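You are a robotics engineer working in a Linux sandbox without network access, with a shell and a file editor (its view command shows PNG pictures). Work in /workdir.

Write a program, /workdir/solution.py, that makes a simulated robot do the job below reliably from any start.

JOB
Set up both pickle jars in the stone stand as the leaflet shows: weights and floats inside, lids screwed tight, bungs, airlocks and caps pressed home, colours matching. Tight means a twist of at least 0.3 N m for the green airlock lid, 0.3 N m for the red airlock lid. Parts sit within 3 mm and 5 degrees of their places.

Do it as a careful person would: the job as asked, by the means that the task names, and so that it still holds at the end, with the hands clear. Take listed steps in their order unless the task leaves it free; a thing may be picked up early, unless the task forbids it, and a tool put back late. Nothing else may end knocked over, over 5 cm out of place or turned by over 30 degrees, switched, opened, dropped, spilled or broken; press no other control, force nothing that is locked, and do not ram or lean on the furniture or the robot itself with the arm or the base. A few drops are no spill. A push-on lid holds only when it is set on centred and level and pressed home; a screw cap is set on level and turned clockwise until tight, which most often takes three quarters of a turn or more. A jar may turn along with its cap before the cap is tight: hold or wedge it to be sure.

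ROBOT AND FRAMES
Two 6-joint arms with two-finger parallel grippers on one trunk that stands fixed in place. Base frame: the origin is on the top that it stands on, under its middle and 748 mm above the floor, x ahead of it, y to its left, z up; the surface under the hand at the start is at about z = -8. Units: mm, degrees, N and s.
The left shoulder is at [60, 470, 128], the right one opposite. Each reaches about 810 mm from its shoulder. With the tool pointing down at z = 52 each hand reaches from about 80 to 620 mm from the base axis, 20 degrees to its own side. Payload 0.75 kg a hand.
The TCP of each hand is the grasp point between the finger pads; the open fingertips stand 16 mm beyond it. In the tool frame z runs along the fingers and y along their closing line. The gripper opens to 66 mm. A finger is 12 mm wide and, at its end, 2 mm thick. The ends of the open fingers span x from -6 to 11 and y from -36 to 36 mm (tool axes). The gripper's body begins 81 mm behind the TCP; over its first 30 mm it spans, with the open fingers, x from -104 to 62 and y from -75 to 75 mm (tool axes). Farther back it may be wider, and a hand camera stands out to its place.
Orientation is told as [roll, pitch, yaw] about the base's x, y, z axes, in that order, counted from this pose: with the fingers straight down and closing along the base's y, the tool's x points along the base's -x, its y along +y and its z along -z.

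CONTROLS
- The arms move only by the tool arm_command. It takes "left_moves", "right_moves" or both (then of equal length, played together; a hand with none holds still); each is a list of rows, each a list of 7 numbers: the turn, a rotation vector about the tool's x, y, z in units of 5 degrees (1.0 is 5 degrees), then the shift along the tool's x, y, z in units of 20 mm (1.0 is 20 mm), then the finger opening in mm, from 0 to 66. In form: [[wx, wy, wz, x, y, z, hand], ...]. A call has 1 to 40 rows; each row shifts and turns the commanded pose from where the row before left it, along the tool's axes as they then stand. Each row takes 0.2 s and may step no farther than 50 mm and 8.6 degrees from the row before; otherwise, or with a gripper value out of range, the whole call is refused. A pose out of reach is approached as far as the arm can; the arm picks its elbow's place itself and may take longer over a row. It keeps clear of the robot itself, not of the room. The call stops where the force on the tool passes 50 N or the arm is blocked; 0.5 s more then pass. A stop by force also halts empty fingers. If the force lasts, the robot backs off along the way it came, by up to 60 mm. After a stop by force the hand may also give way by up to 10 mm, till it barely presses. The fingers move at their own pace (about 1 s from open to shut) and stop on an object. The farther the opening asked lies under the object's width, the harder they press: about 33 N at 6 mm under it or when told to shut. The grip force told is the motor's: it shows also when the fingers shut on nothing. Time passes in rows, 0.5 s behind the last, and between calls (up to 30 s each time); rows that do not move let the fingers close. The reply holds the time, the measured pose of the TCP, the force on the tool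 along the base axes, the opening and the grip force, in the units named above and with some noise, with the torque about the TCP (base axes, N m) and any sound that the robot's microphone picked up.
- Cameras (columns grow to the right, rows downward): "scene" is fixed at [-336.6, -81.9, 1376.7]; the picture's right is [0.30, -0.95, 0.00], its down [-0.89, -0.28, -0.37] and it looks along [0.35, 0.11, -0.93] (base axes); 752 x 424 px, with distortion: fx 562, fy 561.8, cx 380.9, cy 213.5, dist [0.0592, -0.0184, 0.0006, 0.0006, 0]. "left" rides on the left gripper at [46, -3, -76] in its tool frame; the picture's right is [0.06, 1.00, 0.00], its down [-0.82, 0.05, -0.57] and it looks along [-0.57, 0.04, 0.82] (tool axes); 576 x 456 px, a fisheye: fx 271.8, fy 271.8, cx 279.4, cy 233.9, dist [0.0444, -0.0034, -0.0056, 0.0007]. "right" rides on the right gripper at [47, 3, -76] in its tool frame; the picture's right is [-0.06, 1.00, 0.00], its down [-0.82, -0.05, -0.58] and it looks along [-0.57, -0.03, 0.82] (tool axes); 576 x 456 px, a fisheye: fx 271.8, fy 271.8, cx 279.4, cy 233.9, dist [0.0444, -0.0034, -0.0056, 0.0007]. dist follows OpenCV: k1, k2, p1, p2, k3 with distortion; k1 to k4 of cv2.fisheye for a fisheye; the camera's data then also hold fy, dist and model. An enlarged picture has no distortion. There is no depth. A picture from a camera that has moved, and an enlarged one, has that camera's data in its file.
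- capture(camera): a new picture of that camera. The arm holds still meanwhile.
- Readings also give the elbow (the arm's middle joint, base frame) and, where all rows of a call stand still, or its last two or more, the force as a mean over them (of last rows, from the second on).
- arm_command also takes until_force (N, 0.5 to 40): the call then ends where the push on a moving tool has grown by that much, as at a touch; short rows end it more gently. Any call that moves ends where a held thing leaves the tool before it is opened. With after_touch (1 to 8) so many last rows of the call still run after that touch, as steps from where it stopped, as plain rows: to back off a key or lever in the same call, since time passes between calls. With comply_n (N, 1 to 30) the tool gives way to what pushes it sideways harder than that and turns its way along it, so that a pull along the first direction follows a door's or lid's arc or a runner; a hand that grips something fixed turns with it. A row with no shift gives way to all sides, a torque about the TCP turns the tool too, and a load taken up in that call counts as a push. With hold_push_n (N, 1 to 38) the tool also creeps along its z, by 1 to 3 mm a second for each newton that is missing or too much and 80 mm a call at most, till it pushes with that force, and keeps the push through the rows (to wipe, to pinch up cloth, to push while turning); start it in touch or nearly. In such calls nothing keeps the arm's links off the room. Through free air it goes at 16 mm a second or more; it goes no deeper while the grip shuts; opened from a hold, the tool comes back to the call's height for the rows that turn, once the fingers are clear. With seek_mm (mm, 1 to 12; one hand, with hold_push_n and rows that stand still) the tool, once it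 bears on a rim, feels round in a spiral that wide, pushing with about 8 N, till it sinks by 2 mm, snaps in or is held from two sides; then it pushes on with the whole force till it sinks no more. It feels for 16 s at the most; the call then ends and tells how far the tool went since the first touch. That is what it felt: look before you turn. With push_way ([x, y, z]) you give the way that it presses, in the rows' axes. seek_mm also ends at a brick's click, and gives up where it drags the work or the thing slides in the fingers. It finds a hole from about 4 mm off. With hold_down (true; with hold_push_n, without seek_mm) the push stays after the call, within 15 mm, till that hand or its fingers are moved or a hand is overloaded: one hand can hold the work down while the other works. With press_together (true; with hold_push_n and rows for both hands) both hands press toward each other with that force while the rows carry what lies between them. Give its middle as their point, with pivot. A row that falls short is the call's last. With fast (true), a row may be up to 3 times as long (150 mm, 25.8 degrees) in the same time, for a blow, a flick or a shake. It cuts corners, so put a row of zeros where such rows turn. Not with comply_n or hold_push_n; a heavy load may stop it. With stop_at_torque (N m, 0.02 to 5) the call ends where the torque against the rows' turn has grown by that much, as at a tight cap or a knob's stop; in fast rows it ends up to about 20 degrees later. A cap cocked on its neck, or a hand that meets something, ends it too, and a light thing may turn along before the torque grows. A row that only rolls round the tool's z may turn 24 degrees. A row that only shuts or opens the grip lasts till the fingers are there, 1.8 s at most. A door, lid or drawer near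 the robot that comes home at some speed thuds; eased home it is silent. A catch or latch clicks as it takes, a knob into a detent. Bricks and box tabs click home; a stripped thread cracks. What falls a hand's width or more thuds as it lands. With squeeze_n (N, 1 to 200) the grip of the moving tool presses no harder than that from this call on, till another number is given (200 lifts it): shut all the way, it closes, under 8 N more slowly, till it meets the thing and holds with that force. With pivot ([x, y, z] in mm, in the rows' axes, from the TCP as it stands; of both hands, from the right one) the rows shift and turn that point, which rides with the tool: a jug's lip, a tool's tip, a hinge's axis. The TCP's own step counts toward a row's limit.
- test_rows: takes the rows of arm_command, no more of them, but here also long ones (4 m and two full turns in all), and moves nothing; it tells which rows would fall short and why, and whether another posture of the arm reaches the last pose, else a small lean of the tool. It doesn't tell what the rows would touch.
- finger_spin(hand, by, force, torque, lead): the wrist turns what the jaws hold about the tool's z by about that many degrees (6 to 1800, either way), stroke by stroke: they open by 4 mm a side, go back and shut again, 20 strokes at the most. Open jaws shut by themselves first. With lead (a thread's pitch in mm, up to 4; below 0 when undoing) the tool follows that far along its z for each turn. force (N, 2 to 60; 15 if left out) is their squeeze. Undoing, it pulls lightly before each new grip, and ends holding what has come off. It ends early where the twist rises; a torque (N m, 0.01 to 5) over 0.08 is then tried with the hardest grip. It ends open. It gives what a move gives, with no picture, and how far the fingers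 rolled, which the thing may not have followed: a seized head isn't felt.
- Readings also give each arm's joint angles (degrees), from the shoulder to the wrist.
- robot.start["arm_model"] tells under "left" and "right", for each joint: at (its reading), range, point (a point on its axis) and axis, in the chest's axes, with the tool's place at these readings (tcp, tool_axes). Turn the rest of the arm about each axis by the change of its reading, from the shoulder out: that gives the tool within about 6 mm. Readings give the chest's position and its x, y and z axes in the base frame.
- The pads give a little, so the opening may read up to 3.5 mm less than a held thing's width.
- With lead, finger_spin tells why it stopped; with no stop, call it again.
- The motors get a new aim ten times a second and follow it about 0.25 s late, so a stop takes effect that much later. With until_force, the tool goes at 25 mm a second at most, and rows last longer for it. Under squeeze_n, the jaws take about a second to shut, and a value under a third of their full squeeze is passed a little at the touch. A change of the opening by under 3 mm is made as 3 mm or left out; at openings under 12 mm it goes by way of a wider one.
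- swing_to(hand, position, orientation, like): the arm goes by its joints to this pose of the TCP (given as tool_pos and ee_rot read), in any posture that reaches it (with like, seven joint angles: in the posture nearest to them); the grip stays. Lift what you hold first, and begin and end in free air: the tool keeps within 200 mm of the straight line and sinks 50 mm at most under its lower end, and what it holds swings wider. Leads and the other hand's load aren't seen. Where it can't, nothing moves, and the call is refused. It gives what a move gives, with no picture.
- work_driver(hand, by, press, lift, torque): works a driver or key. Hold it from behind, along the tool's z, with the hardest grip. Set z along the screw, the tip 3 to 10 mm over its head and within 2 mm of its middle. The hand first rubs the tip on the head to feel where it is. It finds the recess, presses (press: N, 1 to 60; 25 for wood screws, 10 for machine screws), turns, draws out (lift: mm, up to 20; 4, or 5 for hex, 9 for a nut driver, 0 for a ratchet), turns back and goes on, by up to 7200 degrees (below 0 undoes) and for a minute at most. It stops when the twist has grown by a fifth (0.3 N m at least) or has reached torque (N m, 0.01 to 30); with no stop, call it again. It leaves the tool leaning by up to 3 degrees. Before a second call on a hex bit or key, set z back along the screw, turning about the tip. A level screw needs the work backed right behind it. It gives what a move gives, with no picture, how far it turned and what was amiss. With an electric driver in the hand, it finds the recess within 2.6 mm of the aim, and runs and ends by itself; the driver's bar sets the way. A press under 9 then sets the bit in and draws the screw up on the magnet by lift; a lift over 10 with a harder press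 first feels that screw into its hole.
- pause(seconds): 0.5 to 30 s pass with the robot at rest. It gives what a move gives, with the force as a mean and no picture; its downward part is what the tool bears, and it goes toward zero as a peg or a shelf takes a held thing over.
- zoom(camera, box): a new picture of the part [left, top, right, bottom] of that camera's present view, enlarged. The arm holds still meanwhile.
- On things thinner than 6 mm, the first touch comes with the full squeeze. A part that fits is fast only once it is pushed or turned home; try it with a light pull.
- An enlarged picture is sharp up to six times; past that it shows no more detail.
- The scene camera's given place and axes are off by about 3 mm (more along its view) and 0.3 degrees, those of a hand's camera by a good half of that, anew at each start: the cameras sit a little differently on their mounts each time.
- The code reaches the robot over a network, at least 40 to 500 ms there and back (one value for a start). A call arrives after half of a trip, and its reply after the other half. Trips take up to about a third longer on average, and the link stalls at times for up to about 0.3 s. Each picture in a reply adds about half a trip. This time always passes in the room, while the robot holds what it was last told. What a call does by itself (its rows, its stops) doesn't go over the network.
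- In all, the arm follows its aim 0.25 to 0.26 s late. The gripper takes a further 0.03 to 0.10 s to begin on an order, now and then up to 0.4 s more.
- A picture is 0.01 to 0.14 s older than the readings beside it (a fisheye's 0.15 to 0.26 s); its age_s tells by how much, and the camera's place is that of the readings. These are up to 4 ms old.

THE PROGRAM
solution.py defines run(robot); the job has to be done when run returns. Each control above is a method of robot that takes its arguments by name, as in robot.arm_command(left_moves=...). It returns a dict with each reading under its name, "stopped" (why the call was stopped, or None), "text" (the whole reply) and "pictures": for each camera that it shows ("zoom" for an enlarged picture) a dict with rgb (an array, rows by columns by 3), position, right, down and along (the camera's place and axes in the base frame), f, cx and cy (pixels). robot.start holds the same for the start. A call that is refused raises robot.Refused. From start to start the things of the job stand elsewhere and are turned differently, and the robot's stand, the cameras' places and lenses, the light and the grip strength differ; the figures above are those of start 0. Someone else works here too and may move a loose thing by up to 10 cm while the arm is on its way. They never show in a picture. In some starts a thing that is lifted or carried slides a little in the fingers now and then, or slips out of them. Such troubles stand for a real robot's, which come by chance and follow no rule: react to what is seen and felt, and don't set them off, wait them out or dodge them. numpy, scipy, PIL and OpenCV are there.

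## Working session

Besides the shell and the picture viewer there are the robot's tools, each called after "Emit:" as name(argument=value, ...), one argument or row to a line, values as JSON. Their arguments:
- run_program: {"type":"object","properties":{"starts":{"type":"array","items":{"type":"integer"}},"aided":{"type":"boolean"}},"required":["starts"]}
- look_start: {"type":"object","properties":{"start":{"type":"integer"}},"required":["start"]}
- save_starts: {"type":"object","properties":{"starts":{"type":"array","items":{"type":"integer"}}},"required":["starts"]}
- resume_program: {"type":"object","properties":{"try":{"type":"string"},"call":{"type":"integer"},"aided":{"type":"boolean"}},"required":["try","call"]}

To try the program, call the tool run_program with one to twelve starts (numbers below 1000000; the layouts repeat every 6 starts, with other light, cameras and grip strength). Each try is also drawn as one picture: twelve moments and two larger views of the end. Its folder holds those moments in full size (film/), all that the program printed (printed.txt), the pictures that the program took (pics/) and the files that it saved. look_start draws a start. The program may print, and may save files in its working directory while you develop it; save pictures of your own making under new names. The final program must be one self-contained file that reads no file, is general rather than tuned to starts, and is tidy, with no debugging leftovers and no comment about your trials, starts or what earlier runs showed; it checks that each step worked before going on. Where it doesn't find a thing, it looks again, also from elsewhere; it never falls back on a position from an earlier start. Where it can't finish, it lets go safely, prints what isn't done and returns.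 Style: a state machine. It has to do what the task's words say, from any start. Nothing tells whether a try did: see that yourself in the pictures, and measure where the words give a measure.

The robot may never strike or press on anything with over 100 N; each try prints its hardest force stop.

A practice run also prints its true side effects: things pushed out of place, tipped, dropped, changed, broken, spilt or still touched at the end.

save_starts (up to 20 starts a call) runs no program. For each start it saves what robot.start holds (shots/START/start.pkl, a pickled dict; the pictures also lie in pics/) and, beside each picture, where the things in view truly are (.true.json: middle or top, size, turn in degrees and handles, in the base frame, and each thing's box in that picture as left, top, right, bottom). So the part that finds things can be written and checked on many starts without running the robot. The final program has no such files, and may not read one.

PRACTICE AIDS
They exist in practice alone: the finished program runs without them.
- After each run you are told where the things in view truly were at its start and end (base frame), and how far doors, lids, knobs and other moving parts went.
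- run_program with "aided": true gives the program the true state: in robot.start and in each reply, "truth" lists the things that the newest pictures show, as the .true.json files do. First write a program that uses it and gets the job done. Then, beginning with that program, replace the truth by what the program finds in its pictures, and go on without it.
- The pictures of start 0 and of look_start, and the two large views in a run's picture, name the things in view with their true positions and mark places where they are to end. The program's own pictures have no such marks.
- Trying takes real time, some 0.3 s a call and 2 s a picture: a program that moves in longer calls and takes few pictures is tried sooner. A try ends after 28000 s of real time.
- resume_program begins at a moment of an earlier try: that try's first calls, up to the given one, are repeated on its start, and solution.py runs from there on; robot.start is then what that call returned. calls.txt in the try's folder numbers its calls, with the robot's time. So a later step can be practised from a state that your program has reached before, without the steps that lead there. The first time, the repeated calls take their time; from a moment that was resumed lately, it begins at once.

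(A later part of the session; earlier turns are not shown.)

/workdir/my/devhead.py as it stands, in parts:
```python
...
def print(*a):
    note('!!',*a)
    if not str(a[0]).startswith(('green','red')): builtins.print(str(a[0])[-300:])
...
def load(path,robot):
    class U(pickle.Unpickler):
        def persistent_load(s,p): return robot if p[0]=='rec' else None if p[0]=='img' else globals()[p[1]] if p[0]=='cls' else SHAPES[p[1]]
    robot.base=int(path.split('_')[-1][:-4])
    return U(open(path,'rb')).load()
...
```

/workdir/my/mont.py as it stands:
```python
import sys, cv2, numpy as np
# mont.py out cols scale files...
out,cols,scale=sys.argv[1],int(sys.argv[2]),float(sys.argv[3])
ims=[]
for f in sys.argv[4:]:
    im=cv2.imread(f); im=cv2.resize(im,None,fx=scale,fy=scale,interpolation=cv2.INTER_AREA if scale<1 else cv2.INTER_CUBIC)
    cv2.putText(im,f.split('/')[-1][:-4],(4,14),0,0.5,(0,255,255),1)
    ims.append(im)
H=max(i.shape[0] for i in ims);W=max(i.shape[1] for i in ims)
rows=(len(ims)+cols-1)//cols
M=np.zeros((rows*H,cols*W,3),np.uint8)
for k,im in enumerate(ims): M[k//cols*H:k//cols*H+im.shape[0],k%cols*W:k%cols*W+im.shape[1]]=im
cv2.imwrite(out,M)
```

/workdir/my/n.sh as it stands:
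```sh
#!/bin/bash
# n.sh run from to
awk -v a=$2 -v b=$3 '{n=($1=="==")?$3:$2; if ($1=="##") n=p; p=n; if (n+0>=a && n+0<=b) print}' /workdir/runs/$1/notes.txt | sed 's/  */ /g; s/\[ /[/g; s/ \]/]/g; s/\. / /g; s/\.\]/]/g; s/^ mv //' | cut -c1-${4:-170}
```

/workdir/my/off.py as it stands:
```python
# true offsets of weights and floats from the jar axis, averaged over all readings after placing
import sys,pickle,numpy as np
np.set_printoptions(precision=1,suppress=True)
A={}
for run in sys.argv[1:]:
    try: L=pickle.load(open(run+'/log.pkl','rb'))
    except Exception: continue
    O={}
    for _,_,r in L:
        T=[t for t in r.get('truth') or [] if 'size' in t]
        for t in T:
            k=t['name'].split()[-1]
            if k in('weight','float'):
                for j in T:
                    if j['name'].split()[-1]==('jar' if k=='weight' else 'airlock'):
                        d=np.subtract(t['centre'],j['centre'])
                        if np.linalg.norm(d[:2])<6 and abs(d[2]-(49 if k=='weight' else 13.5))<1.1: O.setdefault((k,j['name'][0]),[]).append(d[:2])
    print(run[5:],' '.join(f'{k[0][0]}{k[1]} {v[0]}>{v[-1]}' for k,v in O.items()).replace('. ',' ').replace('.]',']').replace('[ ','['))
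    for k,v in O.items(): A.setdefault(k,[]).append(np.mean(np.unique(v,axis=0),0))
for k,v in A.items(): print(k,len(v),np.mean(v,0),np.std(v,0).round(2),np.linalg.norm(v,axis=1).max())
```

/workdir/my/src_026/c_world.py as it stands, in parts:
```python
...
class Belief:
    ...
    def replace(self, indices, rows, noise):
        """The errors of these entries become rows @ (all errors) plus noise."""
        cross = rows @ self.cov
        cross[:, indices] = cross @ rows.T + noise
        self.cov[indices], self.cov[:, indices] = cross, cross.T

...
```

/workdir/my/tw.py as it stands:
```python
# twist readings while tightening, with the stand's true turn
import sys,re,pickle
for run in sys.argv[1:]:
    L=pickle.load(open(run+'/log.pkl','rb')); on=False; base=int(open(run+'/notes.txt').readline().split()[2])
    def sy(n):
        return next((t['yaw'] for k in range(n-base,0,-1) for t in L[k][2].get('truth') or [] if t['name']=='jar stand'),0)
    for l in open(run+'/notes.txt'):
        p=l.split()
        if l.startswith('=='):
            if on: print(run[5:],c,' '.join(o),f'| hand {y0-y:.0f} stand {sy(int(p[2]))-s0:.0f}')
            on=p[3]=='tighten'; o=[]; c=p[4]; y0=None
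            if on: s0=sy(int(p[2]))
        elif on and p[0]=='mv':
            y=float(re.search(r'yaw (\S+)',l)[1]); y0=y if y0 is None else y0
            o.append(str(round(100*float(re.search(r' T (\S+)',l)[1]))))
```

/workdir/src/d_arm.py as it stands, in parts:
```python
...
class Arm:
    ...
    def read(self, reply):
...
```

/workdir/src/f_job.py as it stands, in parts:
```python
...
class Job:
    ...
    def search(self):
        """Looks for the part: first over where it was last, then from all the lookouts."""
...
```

Emit:
run_program(
  starts=[37,38,39,40,41,42,43,44,45,46,47,48],
  aided=true,
)

```text
start 37: the program ran to its end; ended at 923 s after 536 calls; force stops 0; side effects: none; picture: runs/026_start37/film.png
truly, at the start (base frame, mm): jar stand middle [158.0, -9.0, 13.0], turned -68.0 degrees; green tomato jar middle [217.0, 181.0, 72.0], turned -87.0 degrees; pickle weight middle [215.0, 291.0, 19.0], turned -87.0 degrees; airlock float middle [24.0, 228.0, 23.0], turned -87.0 degrees; red pepper jar middle [281.0, -193.0, 72.0], turned -86.0 degrees; pickle weight middle [293.0, -302.0, 19.0], turned -86.0 degrees; airlock float middle [95.0, -263.0, 23.0], turned -86.0 degrees; green airlock lid middle [122.0, 175.0, 17.0], turned -87.0 degrees; green bung middle [42.0, 166.0, 16.0], turned -87.0 degrees; green airlock middle [125.0, 291.0, 44.0], turned -87.0 degrees; green airlock cap middle [35.0, 291.0, 12.0], turned -87.0 degrees; red airlock lid middle [186.0, -199.0, 17.0], turned -86.0 degrees; red bung middle [106.0, -199.0, 16.0], turned -86.0 degrees; red airlock middle [203.0, -313.0, 44.0], turned -86.0 degrees; red airlock cap middle [114.0, -325.0, 12.0], turned -86.0 degrees; pickling leaflet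 middle [430.0, -45.0, 128.0], turned -84.0 degrees
truly, at the end (base frame, mm): jar stand middle [158.0, -9.0, 13.0], turned -68.0 degrees; green tomato jar middle [139.0, 39.0, 74.0], turned -70.0 degrees; pickle weight middle [139.0, 38.0, 123.0], turned -123.0 degrees; red pepper jar middle [177.0, -58.0, 74.0], turned -69.0 degrees; pickle weight middle [177.0, -57.0, 123.0], turned -54.0 degrees; airlock float middle [177.0, -59.0, 193.0], turned -83.0 degrees; green airlock lid middle [139.0, 39.0, 137.0], turned -28.0 degrees; green bung middle [139.0, 39.0, 151.0], turned -65.0 degrees; green airlock middle [139.0, 39.0, 179.0], turned -85.0 degrees; green airlock cap middle [139.0, 39.0, 213.0], turned -84.0 degrees; red airlock lid middle [177.0, -58.0, 137.0], turned -147.0 degrees; red bung middle [177.0, -58.0, 151.0], turned -72.0 degrees; red airlock middle [177.0, -58.0, 179.0], turned -83.0 degrees; red airlock cap middle [177.0, -58.0, 213.0], turned -82.0 degrees; pepper board middle [195.0, -254.0, 11.0], turned -86.0 degrees; tomato board middle [124.0, 231.0, 11.0], turned -87.0 degrees
Both jars are set up.

start 38: the program ran to its end; ended at 622 s after 356 calls; force stops 0; side effects: none; picture: runs/026_start38/film.png
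truly, at the start (base frame, mm): jar stand middle [164.0, 13.0, 10.0], turned -69.0 degrees; green tomato jar middle [236.0, 210.0, 69.0], turned -91.0 degrees; pickle weight middle [243.0, 320.0, 16.0], turned -91.0 degrees; airlock float middle [47.0, 270.0, 20.0], turned -91.0 degrees; red pepper jar middle [211.0, -168.0, 69.0], turned -94.0 degrees; pickle weight middle [208.0, -278.0, 16.0], turned -94.0 degrees; airlock float middle [17.0, -211.0, 20.0], turned -94.0 degrees; green airlock lid middle [141.0, 211.0, 14.0], turned -91.0 degrees; green bung middle [61.0, 207.0, 14.0], turned -91.0 degrees; green airlock middle [153.0, 326.0, 42.0], turned -91.0 degrees; green airlock cap middle [63.0, 333.0, 9.0], turned -91.0 degrees; red airlock lid middle [117.0, -160.0, 14.0], turned -94.0 degrees; red bung middle [37.0, -149.0, 14.0], turned -94.0 degrees; red airlock middle [118.0, -276.0, 42.0], turned -94.0 degrees; red airlock cap middle [27.0, -275.0, 9.0], turned -94.0 degrees; checked towel middle [288.0, -589.0, 15.0], its own corners [[260.0, -579.0, -6.0], [386.0, -541.0, -6.0], [389.0, -631.0, -6.0], [138.0, -678.0, -6.0]], 23% lying open
truly, at the end (base frame, mm): jar stand middle [232.0, 76.0, 10.0], turned -88.0 degrees; green tomato jar middle [229.0, 157.0, 57.0], turned -88.0 degrees; airlock float middle [54.0, 267.0, 20.0], turned -86.0 degrees; red pepper jar middle [235.0, 25.0, 71.0], turned -88.0 degrees; pickle weight middle [234.0, 25.0, 120.0], turned -144.0 degrees; airlock float middle [18.0, -219.0, 20.0], turned -95.0 degrees; green airlock lid middle [153.0, 216.0, 14.0], turned -86.0 degrees; green bung middle [74.0, 206.0, 14.0], turned -86.0 degrees; green airlock middle [155.0, 331.0, 42.0], turned -86.0 degrees;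 green airlock cap middle [65.0, 331.0, 9.0], turned -86.0 degrees; red airlock lid middle [235.0, 25.0, 135.0], turned -179.0 degrees; red bung middle [235.0, 25.0, 148.0], turned -91.0 degrees; red airlock middle [235.0, 25.0, 176.0], turned -101.0 degrees; red airlock cap middle [27.0, -283.0, 9.0], turned -95.0 degrees; tomato board middle [154.0, 271.0, 8.0], turned -86.0 degrees; pepper board middle [118.0, -226.0, 8.0], turned -95.0 degrees
Not done: green jar, green weight, green lid, green bung, green airlock, green float, green cap, red float, red cap

start 39: the program ran to its end; ended at 933 s after 554 calls; force stops 0; side effects: none; picture: runs/026_start39/film.png
truly, at the start (base frame, mm): jar stand middle [223.0, -15.0, 11.0], turned -93.0 degrees; green tomato jar middle [262.0, 217.0, 70.0], turned -86.0 degrees; pickle weight middle [259.0, 327.0, 17.0], turned -86.0 degrees; airlock float middle [69.0, 261.0, 21.0], turned -86.0 degrees; red pepper jar middle [215.0, -189.0, 70.0], turned -88.0 degrees; pickle weight middle [224.0, -299.0, 17.0], turned -88.0 degrees; airlock float middle [28.0, -255.0, 21.0], turned -88.0 degrees; green airlock lid middle [168.0, 210.0, 15.0], turned -86.0 degrees; green bung middle [88.0, 199.0, 15.0], turned -86.0 degrees; green airlock middle [169.0, 325.0, 43.0], turned -86.0 degrees; green airlock cap middle [79.0, 325.0, 10.0], turned -86.0 degrees; red airlock lid middle [120.0, -193.0, 15.0], turned -88.0 degrees; red bung middle [40.0, -191.0, 15.0], turned -88.0 degrees; red airlock middle [135.0, -307.0, 43.0], turned -88.0 degrees; red airlock cap middle [45.0, -317.0, 10.0], turned -88.0 degrees; pickling leaflet middle [438.0, -36.0, 127.0], turned -101.0 degrees
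truly, at the end (base frame, mm): jar stand middle [223.0, -15.0, 11.0], turned -93.0 degrees; green tomato jar middle [226.0, 37.0, 72.0], turned -95.0 degrees; red pepper jar middle [219.0, -67.0, 72.0], turned -94.0 degrees; pickle weight middle [219.0, -68.0, 121.0], turned -147.0 degrees; green airlock lid middle [226.0, 37.0, 136.0], turned -27.0 degrees; green bung middle [226.0, 37.0, 149.0], turned -94.0 degrees; green airlock middle [226.0, 37.0, 177.0], turned -86.0 degrees; green airlock cap middle [226.0, 37.0, 211.0], turned -89.0 degrees; red airlock lid middle [219.0, -67.0, 136.0], turned -34.0 degrees; red bung middle [219.0, -67.0, 149.0], turned -91.0 degrees; red airlock middle [219.0, -67.0, 177.0], turned -89.0 degrees; red airlock cap middle [219.0, -67.0, 211.0], turned -89.0 degrees; tomato board middle [168.0, 266.0, 9.0], turned -86.0 degrees; pepper board middle [128.0, -249.0, 9.0], turned -88.0 degrees; checked towel middle [305.0, -599.0, 16.0], its own corners [[277.0, -590.0, -5.0], [402.0, -549.0, -5.0], [407.0, -639.0, -5.0], [156.0, -691.0, -5.0]], 23% lying open; pickling leaflet middle [438.0, -36.0, 127.0], turned -101.0 degrees
Both jars are set up.

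start 40: the program ran to its end; ended at 825 s after 525 calls; force stops 0; side effects: none; picture: runs/026_start40/film.png
truly, at the start (base frame, mm): jar stand middle [168.0, -22.0, 13.0], turned -82.0 degrees; green tomato jar middle [194.0, 178.0, 72.0], turned -85.0 degrees; pickle weight middle [190.0, 288.0, 19.0], turned -85.0 degrees; airlock float middle [0.0, 220.0, 23.0], turned -85.0 degrees; red pepper jar middle [191.0, -202.0, 72.0], turned -92.0 degrees; pickle weight middle [193.0, -312.0, 19.0], turned -92.0 degrees; airlock float middle [0.0, -254.0, 23.0], turned -92.0 degrees; green airlock lid middle [99.0, 170.0, 17.0], turned -85.0 degrees; green bung middle [20.0, 158.0, 16.0], turned -85.0 degrees; green airlock middle [100.0, 285.0, 44.0], turned -85.0 degrees; green airlock cap middle [10.0, 284.0, 12.0], turned -85.0 degrees; red airlock lid middle [97.0, -199.0, 17.0], turned -92.0 degrees; red bung middle [17.0, -191.0, 16.0], turned -92.0 degrees; red airlock middle [103.0, -314.0, 44.0], turned -92.0 degrees; red airlock cap middle [13.0, -317.0, 12.0], turned -92.0 degrees; pickling leaflet middle [381.0, -1.0, 129.0], turned -91.0 degrees
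truly, at the end (base frame, mm): jar stand middle [168.0, -21.0, 13.0], turned -83.0 degrees; green tomato jar middle [161.0, 31.0, 74.0], turned -84.0 degrees; red pepper jar middle [173.0, -74.0, 74.0], turned -83.0 degrees; pickle weight middle [172.0, -73.0, 123.0], turned -59.0 degrees; green airlock lid middle [161.0, 31.0, 137.0], turned -35.0 degrees; green bung middle [161.0, 31.0, 151.0], turned -90.0 degrees; green airlock middle [161.0, 31.0, 179.0], turned -84.0 degrees; green airlock cap middle [161.0, 31.0, 213.0], turned -88.0 degrees; red airlock lid middle [173.0, -74.0, 137.0], turned 68.0 degrees; red bung middle [173.0, -74.0, 151.0], turned -93.0 degrees; red airlock middle [173.0, -74.0, 179.0], turned -95.0 degrees; red airlock cap middle [173.0, -74.0, 213.0], turned -95.0 degrees; pepper board middle [100.0, -255.0, 11.0], turned -92.0 degrees; tomato board middle [100.0, 225.0, 11.0], turned -85.0 degrees; checked towel middle [325.0, -611.0, 18.0], its own corners [[297.0, -605.0, -3.0], [416.0, -550.0, -3.0], [431.0, -639.0, -3.0], [188.0, -719.0, -3.0]], 23% lying open; pickling leaflet middle [381.0, -1.0, 129.0], turned -91.0 degrees
Both jars are set up.

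start 41: the program ran to its end; ended at 978 s after 548 calls; force stops 0; side effects: none; picture: runs/026_start41/film.png
truly, at the start (base frame, mm): jar stand middle [130.0, -1.0, 11.0], turned -101.0 degrees; green tomato jar middle [227.0, 190.0, 70.0], turned -89.0 degrees; pickle weight middle [231.0, 300.0, 17.0], turned -89.0 degrees; airlock float middle [37.0, 245.0, 21.0], turned -89.0 degrees; red pepper jar middle [210.0, -191.0, 70.0], turned -100.0 degrees; pickle weight middle [197.0, -300.0, 17.0], turned -100.0 degrees; airlock float middle [13.0, -216.0, 21.0], turned -100.0 degrees; green airlock lid middle [133.0, 188.0, 15.0], turned -89.0 degrees; green bung middle [53.0, 182.0, 15.0], turned -89.0 degrees; green airlock middle [141.0, 304.0, 43.0], turned -89.0 degrees; green airlock cap middle [51.0, 308.0, 10.0], turned -89.0 degrees; red airlock lid middle [116.0, -175.0, 15.0], turned -100.0 degrees; red bung middle [38.0, -157.0, 15.0], turned -100.0 degrees; red airlock middle [107.0, -290.0, 43.0], turned -100.0 degrees; red airlock cap middle [17.0, -281.0, 10.0], turned -100.0 degrees; pickling leaflet middle [432.0, -45.0, 127.0], turned -94.0 degrees
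truly, at the end (base frame, mm): jar stand middle [130.0, -2.0, 11.0], turned -101.0 degrees; green tomato jar middle [140.0, 49.0, 72.0], turned -103.0 degrees; pickle weight middle [140.0, 49.0, 121.0], turned -128.0 degrees; red pepper jar middle [120.0, -53.0, 72.0], turned -102.0 degrees; pickle weight middle [121.0, -54.0, 121.0], turned -148.0 degrees; airlock float middle [121.0, -53.0, 191.0], turned -103.0 degrees; green airlock lid middle [140.0, 49.0, 135.0], turned -30.0 degrees; green bung middle [140.0, 49.0, 149.0], turned -112.0 degrees; green airlock middle [140.0, 49.0, 177.0], turned -92.0 degrees; green airlock cap middle [140.0, 49.0, 211.0], turned -92.0 degrees; red airlock lid middle [120.0, -53.0, 135.0], turned -112.0 degrees; red bung middle [120.0, -53.0, 149.0], turned -173.0 degrees; red airlock middle [120.0, -53.0, 177.0], turned -100.0 degrees; red airlock cap middle [120.0, -53.0, 211.0], turned -101.0 degrees; tomato board middle [137.0, 243.0, 9.0], turned -89.0 degrees; pepper board middle [112.0, -231.0, 9.0], turned -100.0 degrees
Both jars are set up.

start 42: the program ran to its end; ended at 904 s after 579 calls; force stops 0; side effects: none; picture: runs/026_start42/film.png
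truly, at the start (base frame, mm): jar stand middle [149.0, 8.0, 9.0], turned -71.0 degrees; green tomato jar middle [254.0, 225.0, 68.0], turned -84.0 degrees; pickle weight middle [248.0, 335.0, 15.0], turned -84.0 degrees; airlock float middle [59.0, 264.0, 19.0], turned -84.0 degrees; red pepper jar middle [267.0, -188.0, 68.0], turned -94.0 degrees; pickle weight middle [264.0, -298.0, 15.0], turned -94.0 degrees; airlock float middle [74.0, -232.0, 19.0], turned -94.0 degrees; green airlock lid middle [159.0, 216.0, 13.0], turned -84.0 degrees; green bung middle [80.0, 203.0, 13.0], turned -84.0 degrees; green airlock middle [158.0, 331.0, 41.0], turned -84.0 degrees; green airlock cap middle [68.0, 329.0, 8.0], turned -84.0 degrees; red airlock lid middle [173.0, -181.0, 13.0], turned -94.0 degrees; red bung middle [93.0, -170.0, 13.0], turned -94.0 degrees; red airlock middle [174.0, -296.0, 41.0], turned -94.0 degrees; red airlock cap middle [84.0, -296.0, 8.0], turned -94.0 degrees; pickling leaflet middle [452.0, 32.0, 125.0], turned -86.0 degrees
truly, at the end (base frame, mm): jar stand middle [149.0, 8.0, 9.0], turned -71.0 degrees; green tomato jar middle [132.0, 57.0, 70.0], turned -73.0 degrees; pickle weight middle [132.0, 58.0, 119.0], turned -127.0 degrees; red pepper jar middle [166.0, -41.0, 70.0], turned -73.0 degrees; pickle weight middle [166.0, -41.0, 119.0], turned -149.0 degrees; green airlock lid middle [132.0, 57.0, 134.0], turned -164.0 degrees; green bung middle [132.0, 57.0, 147.0], turned -90.0 degrees; green airlock middle [132.0, 57.0, 176.0], turned -79.0 degrees; green airlock cap middle [132.0, 57.0, 209.0], turned -80.0 degrees; red airlock lid middle [166.0, -41.0, 134.0], turned -146.0 degrees; red bung middle [166.0, -41.0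, 147.0], turned -76.0 degrees; red airlock middle [166.0, -41.0, 176.0], turned -96.0 degrees; red airlock cap middle [166.0, -41.0, 209.0], turned -100.0 degrees; tomato board middle [159.0, 271.0, 7.0], turned -84.0 degrees; pepper board middle [173.0, -236.0, 7.0], turned -94.0 degrees; checked towel middle [348.0, -580.0, 15.0], its own corners [[319.0, -572.0, -7.0], [441.0, -523.0, -7.0], [452.0, -613.0, -7.0], [206.0, -682.0, -6.0]], 23% lying open
Both jars are set up.

start 43: the program ran to its end; ended at 969 s after 534 calls; force stops 0; side effects: none; picture: runs/026_start43/film.png
truly, at the start (base frame, mm): jar stand middle [158.0, -9.0, 13.0], turned -68.0 degrees; green tomato jar middle [217.0, 181.0, 72.0], turned -87.0 degrees; pickle weight middle [215.0, 291.0, 19.0], turned -87.0 degrees; airlock float middle [24.0, 228.0, 23.0], turned -87.0 degrees; red pepper jar middle [281.0, -193.0, 72.0], turned -86.0 degrees; pickle weight middle [293.0, -302.0, 19.0], turned -86.0 degrees; airlock float middle [95.0, -263.0, 23.0], turned -86.0 degrees; green airlock lid middle [122.0, 175.0, 17.0], turned -87.0 degrees; green bung middle [42.0, 166.0, 16.0], turned -87.0 degrees; green airlock middle [125.0, 291.0, 44.0], turned -87.0 degrees; green airlock cap middle [35.0, 291.0, 12.0], turned -87.0 degrees; red airlock lid middle [186.0, -199.0, 17.0], turned -86.0 degrees; red bung middle [106.0, -199.0, 16.0], turned -86.0 degrees; red airlock middle [203.0, -313.0, 44.0], turned -86.0 degrees; red airlock cap middle [114.0, -325.0, 12.0], turned -86.0 degrees; pickling leaflet middle [430.0, -45.0, 128.0], turned -84.0 degrees
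truly, at the end (base frame, mm): jar stand middle [158.0, -9.0, 13.0], turned -68.0 degrees; green tomato jar middle [138.0, 39.0, 74.0], turned -70.0 degrees; pickle weight middle [137.0, 38.0, 123.0], turned -124.0 degrees; red pepper jar middle [178.0, -57.0, 74.0], turned -68.0 degrees; pickle weight middle [177.0, -57.0, 123.0], turned -42.0 degrees; airlock float middle [179.0, -57.0, 193.0], turned -84.0 degrees; green airlock lid middle [138.0, 39.0, 137.0], turned 171.0 degrees; green bung middle [138.0, 39.0, 151.0], turned -64.0 degrees; green airlock middle [138.0, 39.0, 179.0], turned -85.0 degrees; green airlock cap middle [138.0, 39.0, 213.0], turned -85.0 degrees; red airlock lid middle [178.0, -57.0, 137.0], turned -147.0 degrees; red bung middle [178.0, -57.0, 151.0], turned -75.0 degrees; red airlock middle [178.0, -57.0, 179.0], turned -84.0 degrees; red airlock cap middle [178.0, -57.0, 213.0], turned -74.0 degrees; pepper board middle [193.0, -255.0, 11.0], turned -86.0 degrees; tomato board middle [124.0, 231.0, 11.0], turned -87.0 degrees
Both jars are set up.

start 44: the program ran to its end; ended at 1055 s after 546 calls; force stops 0; side effects: none; picture: runs/026_start44/film.png
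truly, at the start (base frame, mm): jar stand middle [164.0, 13.0, 10.0], turned -69.0 degrees; green tomato jar middle [236.0, 210.0, 69.0], turned -91.0 degrees; pickle weight middle [243.0, 320.0, 16.0], turned -91.0 degrees; airlock float middle [47.0, 270.0, 20.0], turned -91.0 degrees; red pepper jar middle [211.0, -168.0, 69.0], turned -94.0 degrees; pickle weight middle [208.0, -278.0, 16.0], turned -94.0 degrees; airlock float middle [17.0, -211.0, 20.0], turned -94.0 degrees; green airlock lid middle [141.0, 211.0, 14.0], turned -91.0 degrees; green bung middle [61.0, 207.0, 14.0], turned -91.0 degrees; green airlock middle [153.0, 326.0, 42.0], turned -91.0 degrees; green airlock cap middle [63.0, 333.0, 9.0], turned -91.0 degrees; red airlock lid middle [117.0, -160.0, 14.0], turned -94.0 degrees; red bung middle [37.0, -149.0, 14.0], turned -94.0 degrees; red airlock middle [118.0, -276.0, 42.0], turned -94.0 degrees; red airlock cap middle [27.0, -275.0, 9.0], turned -94.0 degrees; pickling leaflet middle [412.0, 0.0, 126.0], turned -99.0 degrees
truly, at the end (base frame, mm): jar stand middle [164.0, 13.0, 10.0], turned -69.0 degrees; green tomato jar middle [146.0, 61.0, 71.0], turned -70.0 degrees; pickle weight middle [146.0, 61.0, 120.0], turned -136.0 degrees; red pepper jar middle [183.0, -36.0, 71.0], turned -71.0 degrees; pickle weight middle [183.0, -36.0, 120.0], turned -56.0 degrees; airlock float middle [183.0, -36.0, 190.0], turned -94.0 degrees; green airlock lid middle [146.0, 61.0, 134.0], turned -34.0 degrees; green bung middle [146.0, 61.0, 148.0], turned -113.0 degrees; green airlock middle [146.0, 61.0, 176.0], turned -91.0 degrees; green airlock cap middle [146.0, 61.0, 210.0], turned -111.0 degrees; red airlock lid middle [183.0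, -36.0, 134.0], turned 123.0 degrees; red bung middle [183.0, -36.0, 148.0], turned -103.0 degrees; red airlock middle [183.0, -36.0, 176.0], turned -94.0 degrees; red airlock cap middle [183.0, -36.0, 210.0], turned -93.0 degrees; tomato board middle [146.0, 266.0, 8.0], turned -91.0 degrees; pepper board middle [117.0, -215.0, 8.0], turned -95.0 degrees
Both jars are set up.

start 45: the program ran to its end; ended at 835 s after 542 calls; force stops 0; side effects: none; picture: runs/026_start45/film.png
truly, at the start (base frame, mm): jar stand middle [223.0, -15.0, 11.0], turned -93.0 degrees; green tomato jar middle [262.0, 217.0, 70.0], turned -86.0 degrees; pickle weight middle [259.0, 327.0, 17.0], turned -86.0 degrees; airlock float middle [69.0, 261.0, 21.0], turned -86.0 degrees; red pepper jar middle [215.0, -189.0, 70.0], turned -88.0 degrees; pickle weight middle [224.0, -299.0, 17.0], turned -88.0 degrees; airlock float middle [27.0, -255.0, 21.0], turned -88.0 degrees; green airlock lid middle [168.0, 210.0, 15.0], turned -86.0 degrees; green bung middle [88.0, 199.0, 15.0], turned -86.0 degrees; green airlock middle [169.0, 325.0, 43.0], turned -86.0 degrees; green airlock cap middle [79.0, 325.0, 10.0], turned -86.0 degrees; red airlock lid middle [120.0, -193.0, 15.0], turned -88.0 degrees; red bung middle [40.0, -191.0, 15.0], turned -88.0 degrees; red airlock middle [135.0, -307.0, 43.0], turned -88.0 degrees; red airlock cap middle [45.0, -317.0, 10.0], turned -88.0 degrees; pickling leaflet middle [438.0, -36.0, 127.0], turned -101.0 degrees
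truly, at the end (base frame, mm): jar stand middle [218.0, -12.0, 11.0], turned -113.0 degrees; green tomato jar middle [238.0, 36.0, 72.0], turned -114.0 degrees; pickle weight middle [237.0, 36.0, 121.0], turned -149.0 degrees; red pepper jar middle [197.0, -60.0, 72.0], turned -114.0 degrees; pickle weight middle [198.0, -59.0, 121.0], turned -168.0 degrees; airlock float middle [197.0, -59.0, 191.0], turned -91.0 degrees; green airlock lid middle [238.0, 36.0, 136.0], turned -41.0 degrees; green bung middle [238.0, 36.0, 149.0], turned -88.0 degrees; green airlock middle [238.0, 36.0, 178.0], turned -89.0 degrees; green airlock cap middle [238.0, 36.0, 211.0], turned -90.0 degrees; red airlock lid middle [197.0, -60.0, 136.0], turned 56.0 degrees; red bung middle [197.0, -60.0, 149.0], turned -92.0 degrees; red airlock middle [197.0, -60.0, 177.0], turned -90.0 degrees; red airlock cap middle [197.0, -60.0, 211.0], turned -91.0 degrees; tomato board middle [168.0, 266.0, 9.0], turned -86.0 degrees; pepper board middle [127.0, -249.0, 9.0], turned -88.0 degrees
Both jars are set up.

start 46: the program ran to its end; ended at 1082 s after 530 calls; force stops 0; side effects: none; picture: runs/026_start46/film.png
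truly, at the start (base frame, mm): jar stand middle [168.0, -22.0, 13.0], turned -82.0 degrees; green tomato jar middle [194.0, 178.0, 72.0], turned -85.0 degrees; pickle weight middle [190.0, 288.0, 19.0], turned -85.0 degrees; airlock float middle [0.0, 220.0, 23.0], turned -85.0 degrees; red pepper jar middle [192.0, -202.0, 72.0], turned -92.0 degrees; pickle weight middle [193.0, -312.0, 19.0], turned -92.0 degrees; airlock float middle [0.0, -254.0, 23.0], turned -92.0 degrees; green airlock lid middle [99.0, 170.0, 17.0], turned -85.0 degrees; green bung middle [20.0, 158.0, 16.0], turned -85.0 degrees; green airlock middle [100.0, 285.0, 44.0], turned -85.0 degrees; green airlock cap middle [9.0, 284.0, 12.0], turned -85.0 degrees; red airlock lid middle [97.0, -199.0, 17.0], turned -92.0 degrees; red bung middle [17.0, -191.0, 16.0], turned -92.0 degrees; red airlock middle [103.0, -314.0, 44.0], turned -92.0 degrees; red airlock cap middle [13.0, -317.0, 12.0], turned -92.0 degrees; pickling leaflet middle [381.0, -1.0, 129.0], turned -91.0 degrees
truly, at the end (base frame, mm): jar stand middle [168.0, -22.0, 13.0], turned -83.0 degrees; green tomato jar middle [161.0, 30.0, 74.0], turned -83.0 degrees; red pepper jar middle [175.0, -73.0, 74.0], turned -84.0 degrees; pickle weight middle [175.0, -73.0, 123.0], turned -60.0 degrees; green airlock lid middle [161.0, 30.0, 137.0], turned -55.0 degrees; green bung middle [161.0, 30.0, 151.0], turned -91.0 degrees; green airlock middle [161.0, 30.0, 179.0], turned -87.0 degrees; green airlock cap middle [161.0, 30.0, 213.0], turned -87.0 degrees; red airlock lid middle [175.0, -73.0, 137.0], turned 66.0 degrees; red bung middle [175.0, -73.0, 151.0], turned -92.0 degrees; red airlock middle [175.0, -73.0,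 179.0], turned -95.0 degrees; red airlock cap middle [175.0, -73.0, 213.0], turned -95.0 degrees; pepper board middle [100.0, -255.0, 11.0], turned -92.0 degrees; tomato board middle [100.0, 226.0, 11.0], turned -85.0 degrees; checked towel middle [325.0, -611.0, 18.0], its own corners [[297.0, -605.0, -3.0], [416.0, -550.0, -3.0], [431.0, -639.0, -3.0], [188.0, -719.0, -3.0]], 23% lying open; pickling leaflet middle [381.0, -1.0, 129.0], turned -91.0 degrees
Both jars are set up.

start 47: the program ran to its end; ended at 951 s after 560 calls; force stops 0; side effects: none; picture: runs/026_start47/film.png
truly, at the start (base frame, mm): jar stand middle [130.0, -1.0, 11.0], turned -101.0 degrees; green tomato jar middle [227.0, 190.0, 70.0], turned -89.0 degrees; pickle weight middle [231.0, 300.0, 17.0], turned -89.0 degrees; airlock float middle [37.0, 245.0, 21.0], turned -89.0 degrees; red pepper jar middle [210.0, -191.0, 70.0], turned -100.0 degrees; pickle weight middle [197.0, -300.0, 17.0], turned -100.0 degrees; airlock float middle [13.0, -216.0, 21.0], turned -100.0 degrees; green airlock lid middle [133.0, 188.0, 15.0], turned -89.0 degrees; green bung middle [53.0, 182.0, 15.0], turned -89.0 degrees; green airlock middle [141.0, 304.0, 43.0], turned -89.0 degrees; green airlock cap middle [51.0, 308.0, 10.0], turned -89.0 degrees; red airlock lid middle [116.0, -175.0, 15.0], turned -100.0 degrees; red bung middle [38.0, -157.0, 15.0], turned -100.0 degrees; red airlock middle [107.0, -290.0, 43.0], turned -100.0 degrees; red airlock cap middle [17.0, -281.0, 10.0], turned -100.0 degrees; pickling leaflet middle [432.0, -45.0, 127.0], turned -94.0 degrees
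truly, at the end (base frame, mm): jar stand middle [130.0, -1.0, 11.0], turned -101.0 degrees; green tomato jar middle [140.0, 49.0, 72.0], turned -102.0 degrees; pickle weight middle [141.0, 49.0, 121.0], turned -127.0 degrees; red pepper jar middle [120.0, -53.0, 72.0], turned -102.0 degrees; pickle weight middle [119.0, -50.0, 121.0], turned -148.0 degrees; airlock float middle [118.0, -53.0, 191.0], turned -103.0 degrees; green airlock lid middle [140.0, 49.0, 135.0], turned -29.0 degrees; green bung middle [140.0, 49.0, 149.0], turned -112.0 degrees; green airlock middle [140.0, 49.0, 177.0], turned -90.0 degrees; green airlock cap middle [140.0, 49.0, 211.0], turned -92.0 degrees; red airlock lid middle [120.0, -53.0, 135.0], turned -115.0 degrees; red bung middle [120.0, -53.0, 149.0], turned -127.0 degrees; red airlock middle [120.0, -53.0, 177.0], turned -101.0 degrees; red airlock cap middle [119.0, -53.0, 211.0], turned -101.0 degrees; tomato board middle [137.0, 244.0, 9.0], turned -89.0 degrees; pepper board middle [112.0, -230.0, 9.0], turned -100.0 degrees
Both jars are set up.

start 48: the program ran to its end; ended at 830 s after 538 calls; force stops 0; side effects: none; picture: runs/026_start48/film.png
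truly, at the start (base frame, mm): jar stand middle [149.0, 8.0, 9.0], turned -71.0 degrees; green tomato jar middle [254.0, 225.0, 68.0], turned -84.0 degrees; pickle weight middle [248.0, 335.0, 15.0], turned -84.0 degrees; airlock float middle [59.0, 264.0, 19.0], turned -84.0 degrees; red pepper jar middle [267.0, -188.0, 68.0], turned -94.0 degrees; pickle weight middle [264.0, -298.0, 15.0], turned -94.0 degrees; airlock float middle [74.0, -232.0, 19.0], turned -94.0 degrees; green airlock lid middle [159.0, 216.0, 13.0], turned -84.0 degrees; green bung middle [80.0, 203.0, 13.0], turned -84.0 degrees; green airlock middle [158.0, 331.0, 41.0], turned -84.0 degrees; green airlock cap middle [68.0, 328.0, 8.0], turned -84.0 degrees; red airlock lid middle [173.0, -181.0, 13.0], turned -94.0 degrees; red bung middle [93.0, -170.0, 13.0], turned -94.0 degrees; red airlock middle [174.0, -296.0, 41.0], turned -94.0 degrees; red airlock cap middle [84.0, -296.0, 8.0], turned -94.0 degrees; pickling leaflet middle [452.0, 32.0, 125.0], turned -86.0 degrees
truly, at the end (base frame, mm): jar stand middle [149.0, 8.0, 9.0], turned -71.0 degrees; green tomato jar middle [133.0, 57.0, 70.0], turned -72.0 degrees; pickle weight middle [132.0, 58.0, 119.0], turned -116.0 degrees; red pepper jar middle [166.0, -42.0, 70.0], turned -73.0 degrees; pickle weight middle [167.0, -40.0, 119.0], turned -148.0 degrees; green airlock lid middle [133.0, 57.0, 134.0], turned -155.0 degrees; green bung middle [133.0, 57.0, 147.0], turned -92.0 degrees; green airlock middle [133.0, 57.0, 176.0], turned -87.0 degrees; green airlock cap middle [133.0, 57.0, 209.0], turned -88.0 degrees; red airlock lid middle [166.0, -42.0, 134.0], turned -147.0 degrees; red bung middle [166.0, -42.0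, 147.0], turned -65.0 degrees; red airlock middle [166.0, -42.0, 176.0], turned -96.0 degrees; red airlock cap middle [166.0, -42.0, 209.0], turned -96.0 degrees; tomato board middle [159.0, 271.0, 7.0], turned -84.0 degrees; pepper board middle [173.0, -236.0, 7.0], turned -94.0 degrees; checked towel middle [347.0, -580.0, 15.0], its own corners [[319.0, -572.0, -7.0], [441.0, -523.0, -7.0], [452.0, -613.0, -7.0], [206.0, -682.0, -6.0]], 23% lying open
Both jars are set up.
```

```bash
cd /workdir && python3 my/sum.py runs/026_start* | cut -c1-520; python3 my/tw.py runs/026_start45 runs/026_start39; python3 my/off.py runs/026_start47 | head -1
```

```text
026_start37 {'snap': 6} Fmax 32  truth ok | turned 544 twist 0.45; turned 544 twist 0.44 | 461 cap:F 0.04/1.00 s0.2 c0.0 | setbacks ['461 green cap: it is not where it was']
026_start38 {'snap': 2} Fmax 46  TRUTH-BAD jarL [229.0, 157.0, 57.0] t66; weightL [245.0, 331.0, 16.0] t0; floatL [54.0, 267.0, 20.0] t0; floatR [18.0, -219.0, 20.0] t0; lidL [153.0, 216.0, 14.0] t0; bungL [74.0, 206.0, 14.0] t0; airlockL [155.0, 331.0, 42.0] t0; capL [65.0, 331.0, 9.0] t0; capR [27.0, -283.0, 9.0] t0 | red lid [-0.1 0.6 1.7] t0.6 turned 552 twist 0.55  | 37 stand:T 0.95/0.30 s0.9 jar:F 0.21/1.00 s2.6 c0.7; 39 stand:T 0.97/0.22 s0.6 jar:F 0.23/0.96 s2.6 c0.8; 51 stand:N 0.12/0.20 s0.1 c0.0 jar:F 0.
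026_start39 {'snap': 6} Fmax 27  truth ok | turned 545 twist 0.42; turned 541 twist 0.59 | 206 lid:F 0.03/1.00 s0.9 c0.0 | setbacks ['206 red lid: it is not where it was']
026_start40 {'snap': 6} Fmax 36  truth ok | red jar [-0. -0.1 1.7] t0.4 ; turned 544 twist 0.53; turned 546 twist 0.60 | 34 stand:T 1.00/0.31 s0.7 jar:F 0.46/0.99 s1.2 c1.0; 79 weight:F 0.09/0.92 s1.3 c0.7 | setbacks ['79 green weight: it is not where it was']
026_start41 {'snap': 6} Fmax 28  truth ok | turned 544 twist 0.53; turned 547 twist 0.43 | 82 stand:T 0.83/0.23 s1.0 jar:F 0.44/0.89 s1.5 c0.9 | setbacks []
026_start42 {'snap': 6} Fmax 31 tamptamptamp truth ok | turned 548 twist 0.46; turned 548 twist 0.47 |  | setbacks []
026_start43 {'snap': 6} Fmax 31  truth ok | turned 543 twist 0.58; turned 546 twist 0.43 |  | setbacks []
026_start44 {'snap': 6} Fmax 30  truth ok | green jar [0. 0.1 1.9] t0.3 ; turned 542 twist 0.51; turned 543 twist 0.42 | 211 lid:F 0.07/1.00 s1.1 c0.0 | setbacks ['211 red lid: it is not where it was']
026_start45 {'snap': 6} Fmax 34  truth ok | green lid [ 1.5 -1.9 0.8] t0.6 turned 552 twist 0.48 ; turned 553 twist 0.51 | 218 jar:F 0.23/0.79 s1.7 c1.0 lid:T 0.75/0.96 s0.2; 220 jar:N lid:T 0.71/0.98 s0.4 | setbacks ['226 red lid: its place was not where it had been']
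026_start46 {'snap': 6} Fmax 28  truth ok | turned 548 twist 0.54; turned 549 twist 0.72 | 64 stand:T 1.00/0.30 s1.3 jar:F 0.47/1.00 s1.2 c0.8 | setbacks []
026_start47 {'snap': 6} Fmax 34  TRUTH-BAD weightR [119.0, -50.0, 121.0] t0 | turned 543 twist 0.53; turned 552 twist 0.58 |  | setbacks []
026_start48 {'snap': 6} Fmax 31  truth ok | turned 544 twist 0.67; turned 544 twist 0.76 | 411 float:F 0.05/1.00 s0.8 c0.1 | setbacks ['411 green float: it is not where it was']
026_start45 green 6 9 12 29 32 34 39 42 47 49 44 45 49 49 44 48 47 46 46 45 52 16 | hand 53 stand -15
026_start45 red 6 11 8 22 26 27 29 32 38 35 35 40 42 42 39 45 46 56 56 45 0 | hand 54 stand -5
026_start39 green 4 3 8 15 26 24 27 30 28 28 33 32 33 32 51 -3 | hand 46 stand 0
026_start39 red 10 6 15 15 24 26 27 29 30 32 35 30 34 37 42 76 13 | hand 41 stand 0
026_start47 wg [0 0]>[1 0] wr [-1  1]>[-1  3] fg [-1  0]>[-1  0] fr [-2  0]>[-2  0]
```

```bash
cd /workdir && my/n.sh 026_start38 20 62 165; grep -n '^!!' runs/026_start38/notes.txt | head -30
```

```text
20 r 5 [128.8 -245.6 275.5] yaw 90 F [4 6 3] T 0.02 op 66.1 
22 r 6 [31.2 -200 252.3] yaw 90 F [-0 5 4] T 0.02 op 66.1 
24 r 8 [171.3 -331.4 253] yaw 90 F [2 6 3] T 0.03 op 66.1 
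== call 24 next_part None t 58.7
== call 24 approach green jar t 58.7
26 l 8 [236.3 206.9 201.8] yaw -91 F [0 -1 4] T 0.01 op 66.1 [236 210 69 -91 0] 
 look 27 jar:T 0.74/1.00 s1.0
28 l 3 [239.5 206.7 163.6] yaw -91 F [-0 -0 4] T 0.00 op 66.1 [236 210 69 -91 0] 
 look 29 jar:T 0.78/1.00 s0.7
== call 29 pick green jar t 64.6
30 l 2 [239.7 208.7 161.7] yaw -91 F [4 -7 2] T 0.00 op 66.1 [236 210 69 -91 0] 
31 l 8 [237.4 206.8 99.8] yaw -91 F [1 -1 4] T 0.04 op 66.1 [236 210 69 -91 0] 
32 l 2 [238.4 208 95.8] yaw -91 F [-1 0 3] T 0.02 op 66.1 [236 210 69 -91 0] 
33 l 0 [238.5 208.1 95.7] yaw -91 F [-0 1 2] T -0.01 op 57.7 [235 210 69 -91 0] 
34 l 4 [239.7 206.8 134.4] yaw -91 F [-1 -1 -10] T -0.03 op 57.7 [236 211 81 -90 1] 
== call 34 bring green jar t 75.4
36 l 8 [159 37.1 148.5] yaw -69 F [-2 11 -8] T -0.03 op 57.7 [154 42 95 -68 1] 
 look 37 stand:T 0.95/0.30 s0.9 jar:F 0.21/1.00 s2.6 c0.7
38 l 4 sock [2.7 -3.2 60.4] tilt 2.3 yaw -68 F [3 -7 7] T 0.01 op 57.7 [146 61 91 -68 5] 
 look 39 stand:T 0.97/0.22 s0.6 jar:F 0.23/0.96 s2.6 c0.8
== call 39 insert green jar t 81.6
40 l 4 sock [1.9 -5.4 60.1] tilt 2.7 yaw -68 F [-0 7 21] T 0.12 op 57.7 [145 59 91 -68 6] 
41 l 4 sock [2.5 -6.6 60] tilt 2.9 yaw -69 F [-1 7 24] T 0.11 op 57.7 [146 57 91 -68 7] 
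42 l 4 sock [3 -7.5 60] tilt 3.1 yaw -68 F [-1 6 26] T 0.11 op 57.7 [147 56 91 -68 8] 
43 l 4 sock [1 -6.6 57.8] tilt 3.0 yaw -69 F [-0 5 34] T 0.04 op 57.7 [147 56 90 -68 10] 
44 l 4 sock [1.1 -6.1 57.5] tilt 2.9 yaw -69 F [-1 8 35] T -0.18 op 57.7 [147 56 89 -68 10] 
45 l 4 sock [-0.7 -1.8 53.3] tilt 1.9 yaw -68 F [-3 12 38] T 0.04 op 58.0 [146 57 87 -68 15] 
46 l 3 sock [-1.2 -1.1 39.9] tilt 0.1 yaw -69 F [-5 21 12] T 0.03 op 57.7 [147 51 76 -69 23] 
47 l 2 sock [-0.6 -1.4 39.7] tilt 0.6 yaw -69 F [-1 -3 32] T 0.12 op 57.7 [148 51 76 -68 24] 
48 l 2 sock [-0.6 -1.4 39.7] tilt 0.6 yaw -69 F [-2 -2 35] T 0.14 op 57.7 [148 51 76 -68 24] 
49 l 2 sock [-0.5 -1.5 39.6] tilt 0.8 yaw -69 F [-1 -4 38] T 0.00 op 57.7 [148 51 76 -68 24] 
50 l 2 sock [-0.4 -1.6 39.7] tilt 0.9 yaw -69 F [-1 0 34] T 0.00 op 57.7 [148 51 76 -68 24] 
 look 51 stand:N 0.12/0.20 s0.1 c0.0 jar:F 0.14/0.95 s2.6 c1.0
== call 51 recover green jar t 102.4
52 l 2 sock [-0.6 -0.8 46.1] tilt 0.0 yaw -68 F [0 0 -8] T -0.05 op 57.7 [148 52 83 -68 24] 
== call 52 bring green jar t 105.1
54 l 3 [156.6 38.4 136] yaw -68 F [-3 11 -7] T -0.03 op 57.7 [156 32 87 -68 22] 
 look 55 stand:N 0.17/0.28 s1.1 c0.0 jar:F 0.26/0.95 s3.2 c1.0
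56 l 3 sock [-1 3.8 40.1] tilt 0.8 yaw -69 F [3 -13 -3] T 0.02 op 57.7 [148 56 77 -68 23] 
 look 57 stand:N 0.08/0.14 s0.7 c0.0 jar:F 0.24/0.94 s3.7 c1.0
58 l 13 [167.2 331.6 197.4] yaw -90 F [4 -5 -2] T -0.02 op 57.7 [165 322 150 -90 23] 
59 r 11 [169.6 -48.9 259.2] yaw 90 F [-3 -11 -7] T 0.02 op 66.1 [165 322 150 -90 23] 
61 r 5 [248.3 -87 265.5] yaw 90 F [6 13 7] T -0.04 op 66.1 [165 322 150 -90 23] 
45:!! green jar: it did not go in
58:!! green jar: its place was not where it had been
81:!! green jar: it did not go in
84:!! green jar: row 1 steps farther than a row can; nothing moved
87:!! green jar: row 1 steps farther than a row can; nothing moved
90:!! green jar: row 1 steps farther than a row can; nothing moved
122:!! red jar: its place was not where it had been
342:!! red airlock: it did not go in
381:!! red float: row 1 steps farther than a row can; nothing moved
387:!! red float: row 1 steps farther than a row can; nothing moved
393:!! red float: row 1 steps farther than a row can; nothing moved
399:!! red float: row 1 steps farther than a row can; nothing moved
405:!! red float: row 1 steps farther than a row can; nothing moved
411:!! red float: row 1 steps farther than a row can; nothing moved
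414:!! red float: row 1 steps farther than a row can; nothing moved
417:!! red float: row 1 steps farther than a row can; nothing moved
420:!! Not done: green jar, green weight, green lid, green bung, green airlock, green float, green cap, red float, red cap
```

```bash
cd /workdir && cat > my/slide.py <<'E'
# slides of held parts: change of (read TCP height - true part height) and tilt between calls
import sys,re,pickle,numpy as np
for run in sys.argv[1:]:
    try: L=pickle.load(open(run+'/log.pkl','rb')); lines=open(run+'/notes.txt').read().split('\n')
    except Exception: continue
    base=int(lines[0].split()[2]); out=[]; prev=None
    for l in lines:
        p=l.split()
        if l.startswith('=='): st=p[3]; part=' '.join(p[4:6])
        if p[:1]==['mv']:
            m=re.search(r'op (\S+) \[(.*?)\]',l); n=int(p[1]); name,kw,r=L[n-base]; side='left' if p[2]=='l' else 'right'
            if not m or name!='arm_command' or kw.get(side+'_moves',[[1]])[-1][-1]!=0 or st not in('pick','bring','insert'): prev=None; continue
            t=np.array(m[2].split(),float); cur=(r[side+'_tool_pos'][2]-t[2],t[4],float(m[1]),t[2])
            lim=7 if st=='bring' and int(p[3])>6 else 3
            if prev and (cur[0]-prev[0]>lim or abs(cur[1]-prev[1])>3) and (cur[3]!=prev[3] or st=='pick'): out.append(f'{n} {st} {part} dz{cur[0]-prev[0]:.0f} t{prev[1]:.0f}>{cur[1]:.0f} op{cur[2]-prev[2]:+.1f}')
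            prev=cur
    if out: print(run[5:],'; '.join(out[:6]))
E
python3 my/slide.py runs/026_start* runs/025_start* runs/023_start* runs/022_start* runs/021_start* runs/017_start*
```

```text
026_start37 489 insert green cap dz-1 t0>15 op+0.0; 490 insert green cap dz-0 t15>10 op+0.0; 491 insert green cap dz0 t10>2 op+0.0
026_start38 34 pick green jar dz26 t0>1 op+0.0; 38 bring green jar dz0 t1>5 op+0.0; 45 insert green jar dz-2 t10>15 op+0.3; 46 insert green jar dz-2 t15>23 op-0.3
026_start46 271 pick green bung dz-1 t0>4 op-0.2
026_start47 239 insert red lid dz-0 t1>7 op+0.0
025_start30 316 insert red bung dz1 t4>0 op+0.5
025_start33 294 bring green bung dz-0 t0>5 op+0.7; 296 insert green bung dz1 t5>0 op+0.5; 331 bring red bung dz-0 t0>4 op+1.7
025_start34 321 bring red bung dz-1 t0>9 op+3.1; 323 insert red bung dz2 t9>0 op+0.0
025_start35 497 insert green cap dz-0 t1>8 op+0.0; 498 insert green cap dz-0 t8>3 op+0.0
023_start22 96 bring green weight dz138 t0>0 op-12.8
023_start27 310 bring red bung dz-2 t0>7 op+2.3; 312 insert red bung dz2 t7>0 op+0.4
023_start29 274 bring green bung dz-1 t0>4 op+0.8; 276 insert green bung dz0 t4>0 op+0.3; 309 bring red bung dz0 t0>4 op+1.2; 473 insert green cap dz0 t1>7 op+0.0
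023_start31 319 bring green bung dz1 t0>8 op+2.6; 321 insert green bung dz-0 t8>0 op+0.0
022_start2 73 insert red jar dz6 t0>0 op+0.0; 286 insert green bung dz-1 t1>9 op+0.0
022_start22 209 insert red lid dz-1 t0>4 op+0.0
017_start2 213 insert red lid dz-1 t1>5 op+0.3; 215 insert red lid dz-0 t5>0 op+0.0
```

```bash
cd /workdir && python3 - <<'E'
import pickle
L=pickle.load(open('runs/026_start38/log.pkl','rb'))
for n in (33,34,36):
    r=L[n][2]; print(n,{k:v for k,v in r.items() if k.startswith('left') and 'joint' not in k and 'elbow' not in k or k in('stopped','heard','clock')}); print(r['text'][:200].replace('\n',' | '))
import glob
for run in sorted(glob.glob('runs/026_*')):
    L=pickle.load(open(run+'/log.pkl','rb'))
    print(run[-2:],[max(r.get(s+'_grasp_force',0) for _,_,r in L) for s in('left','right')],end='; ')
E
python3 my/mont.py my/m.png 3 0.7 runs/026_start38/v037*.jpg runs/026_start38/v039*.jpg $(ls runs/026_start44/v03[5-9]*.jpg runs/026_start44/v04[0-3]*.jpg | head -1)
```

```text
33 {'stopped': None, 'clock': 72.9, 'left_tool_pos': [239.2, 210.1, 93.1], 'left_ee_rot': [0.7, 2.3, -97.8], 'left_contact_force': [-0.4, 1.2, 1.9], 'left_mean force': [-0.63, 0.45, 1.99], 'left_ft_torque': [-0.2, -0.2, -0.01], 'left_opening': 57.7, 'left_grasp_force': 32.9}
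clock: 72.9 | left_tool_pos: [239.2, 210.1, 93.1] | left_ee_rot: [0.7, 2.3, -97.8] | left_contact_force: [-0.4, 1.2, 1.9] | left_mean force: [-0.63, 0.45, 1.99] | left_ft_torque: [-0.2, -0.2, -0.01] | left_openin
34 {'stopped': None, 'clock': 75.4, 'left_tool_pos': [240.9, 208.9, 131.5], 'left_ee_rot': [0.9, 2.1, -97.4], 'left_contact_force': [-0.7, -0.7, -10.3], 'left_mean force': [0.2, -0.21, -10.17], 'left_ft_torque': [-0.14, -0.16, -0.03], 'left_opening': 57.7, 'left_grasp_force': 33.2}
clock: 75.4 | left_tool_pos: [240.9, 208.9, 131.5] | left_ee_rot: [0.9, 2.1, -97.4] | left_contact_force: [-0.7, -0.7, -10.3] | left_mean force: [0.2, -0.21, -10.17] | left_ft_torque: [-0.14, -0.16, -0.03] | left
36 {'stopped': None, 'clock': 78.6, 'left_tool_pos': [160.9, 38.9, 146.0], 'left_ee_rot': [1.5, 0.9, -75.3], 'left_contact_force': [-1.9, 10.8, -8.4], 'left_mean force': [-2.1, 10.05, -7.78], 'left_ft_torque': [-0.2, -0.16, -0.03], 'left_opening': 57.7, 'left_grasp_force': 33.0}
clock: 78.6 | left_tool_pos: [160.9, 38.9, 146.0] | left_ee_rot: [1.5, 0.9, -75.3] | left_contact_force: [-1.9, 10.8, -8.4] | left_mean force: [-2.1, 10.05, -7.78] | left_ft_torque: [-0.2, -0.16, -0.03] | left_op
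37 [31.4, 31.4]; 38 [33.5, 33.9]; 39 [33.5, 33.7]; 40 [33.6, 33.7]; 41 [33.7, 33.5]; 42 [33.7, 33.6]; 43 [33.7, 33.9]; 44 [33.4, 33.8]; 45 [33.5, 33.8]; 46 [31.6, 31.2]; 47 [33.5, 33.4]; 48 [33.6, 33.5]; ls: cannot access 'runs/026_start44/v04[0-3]*.jpg': No such file or directory
```

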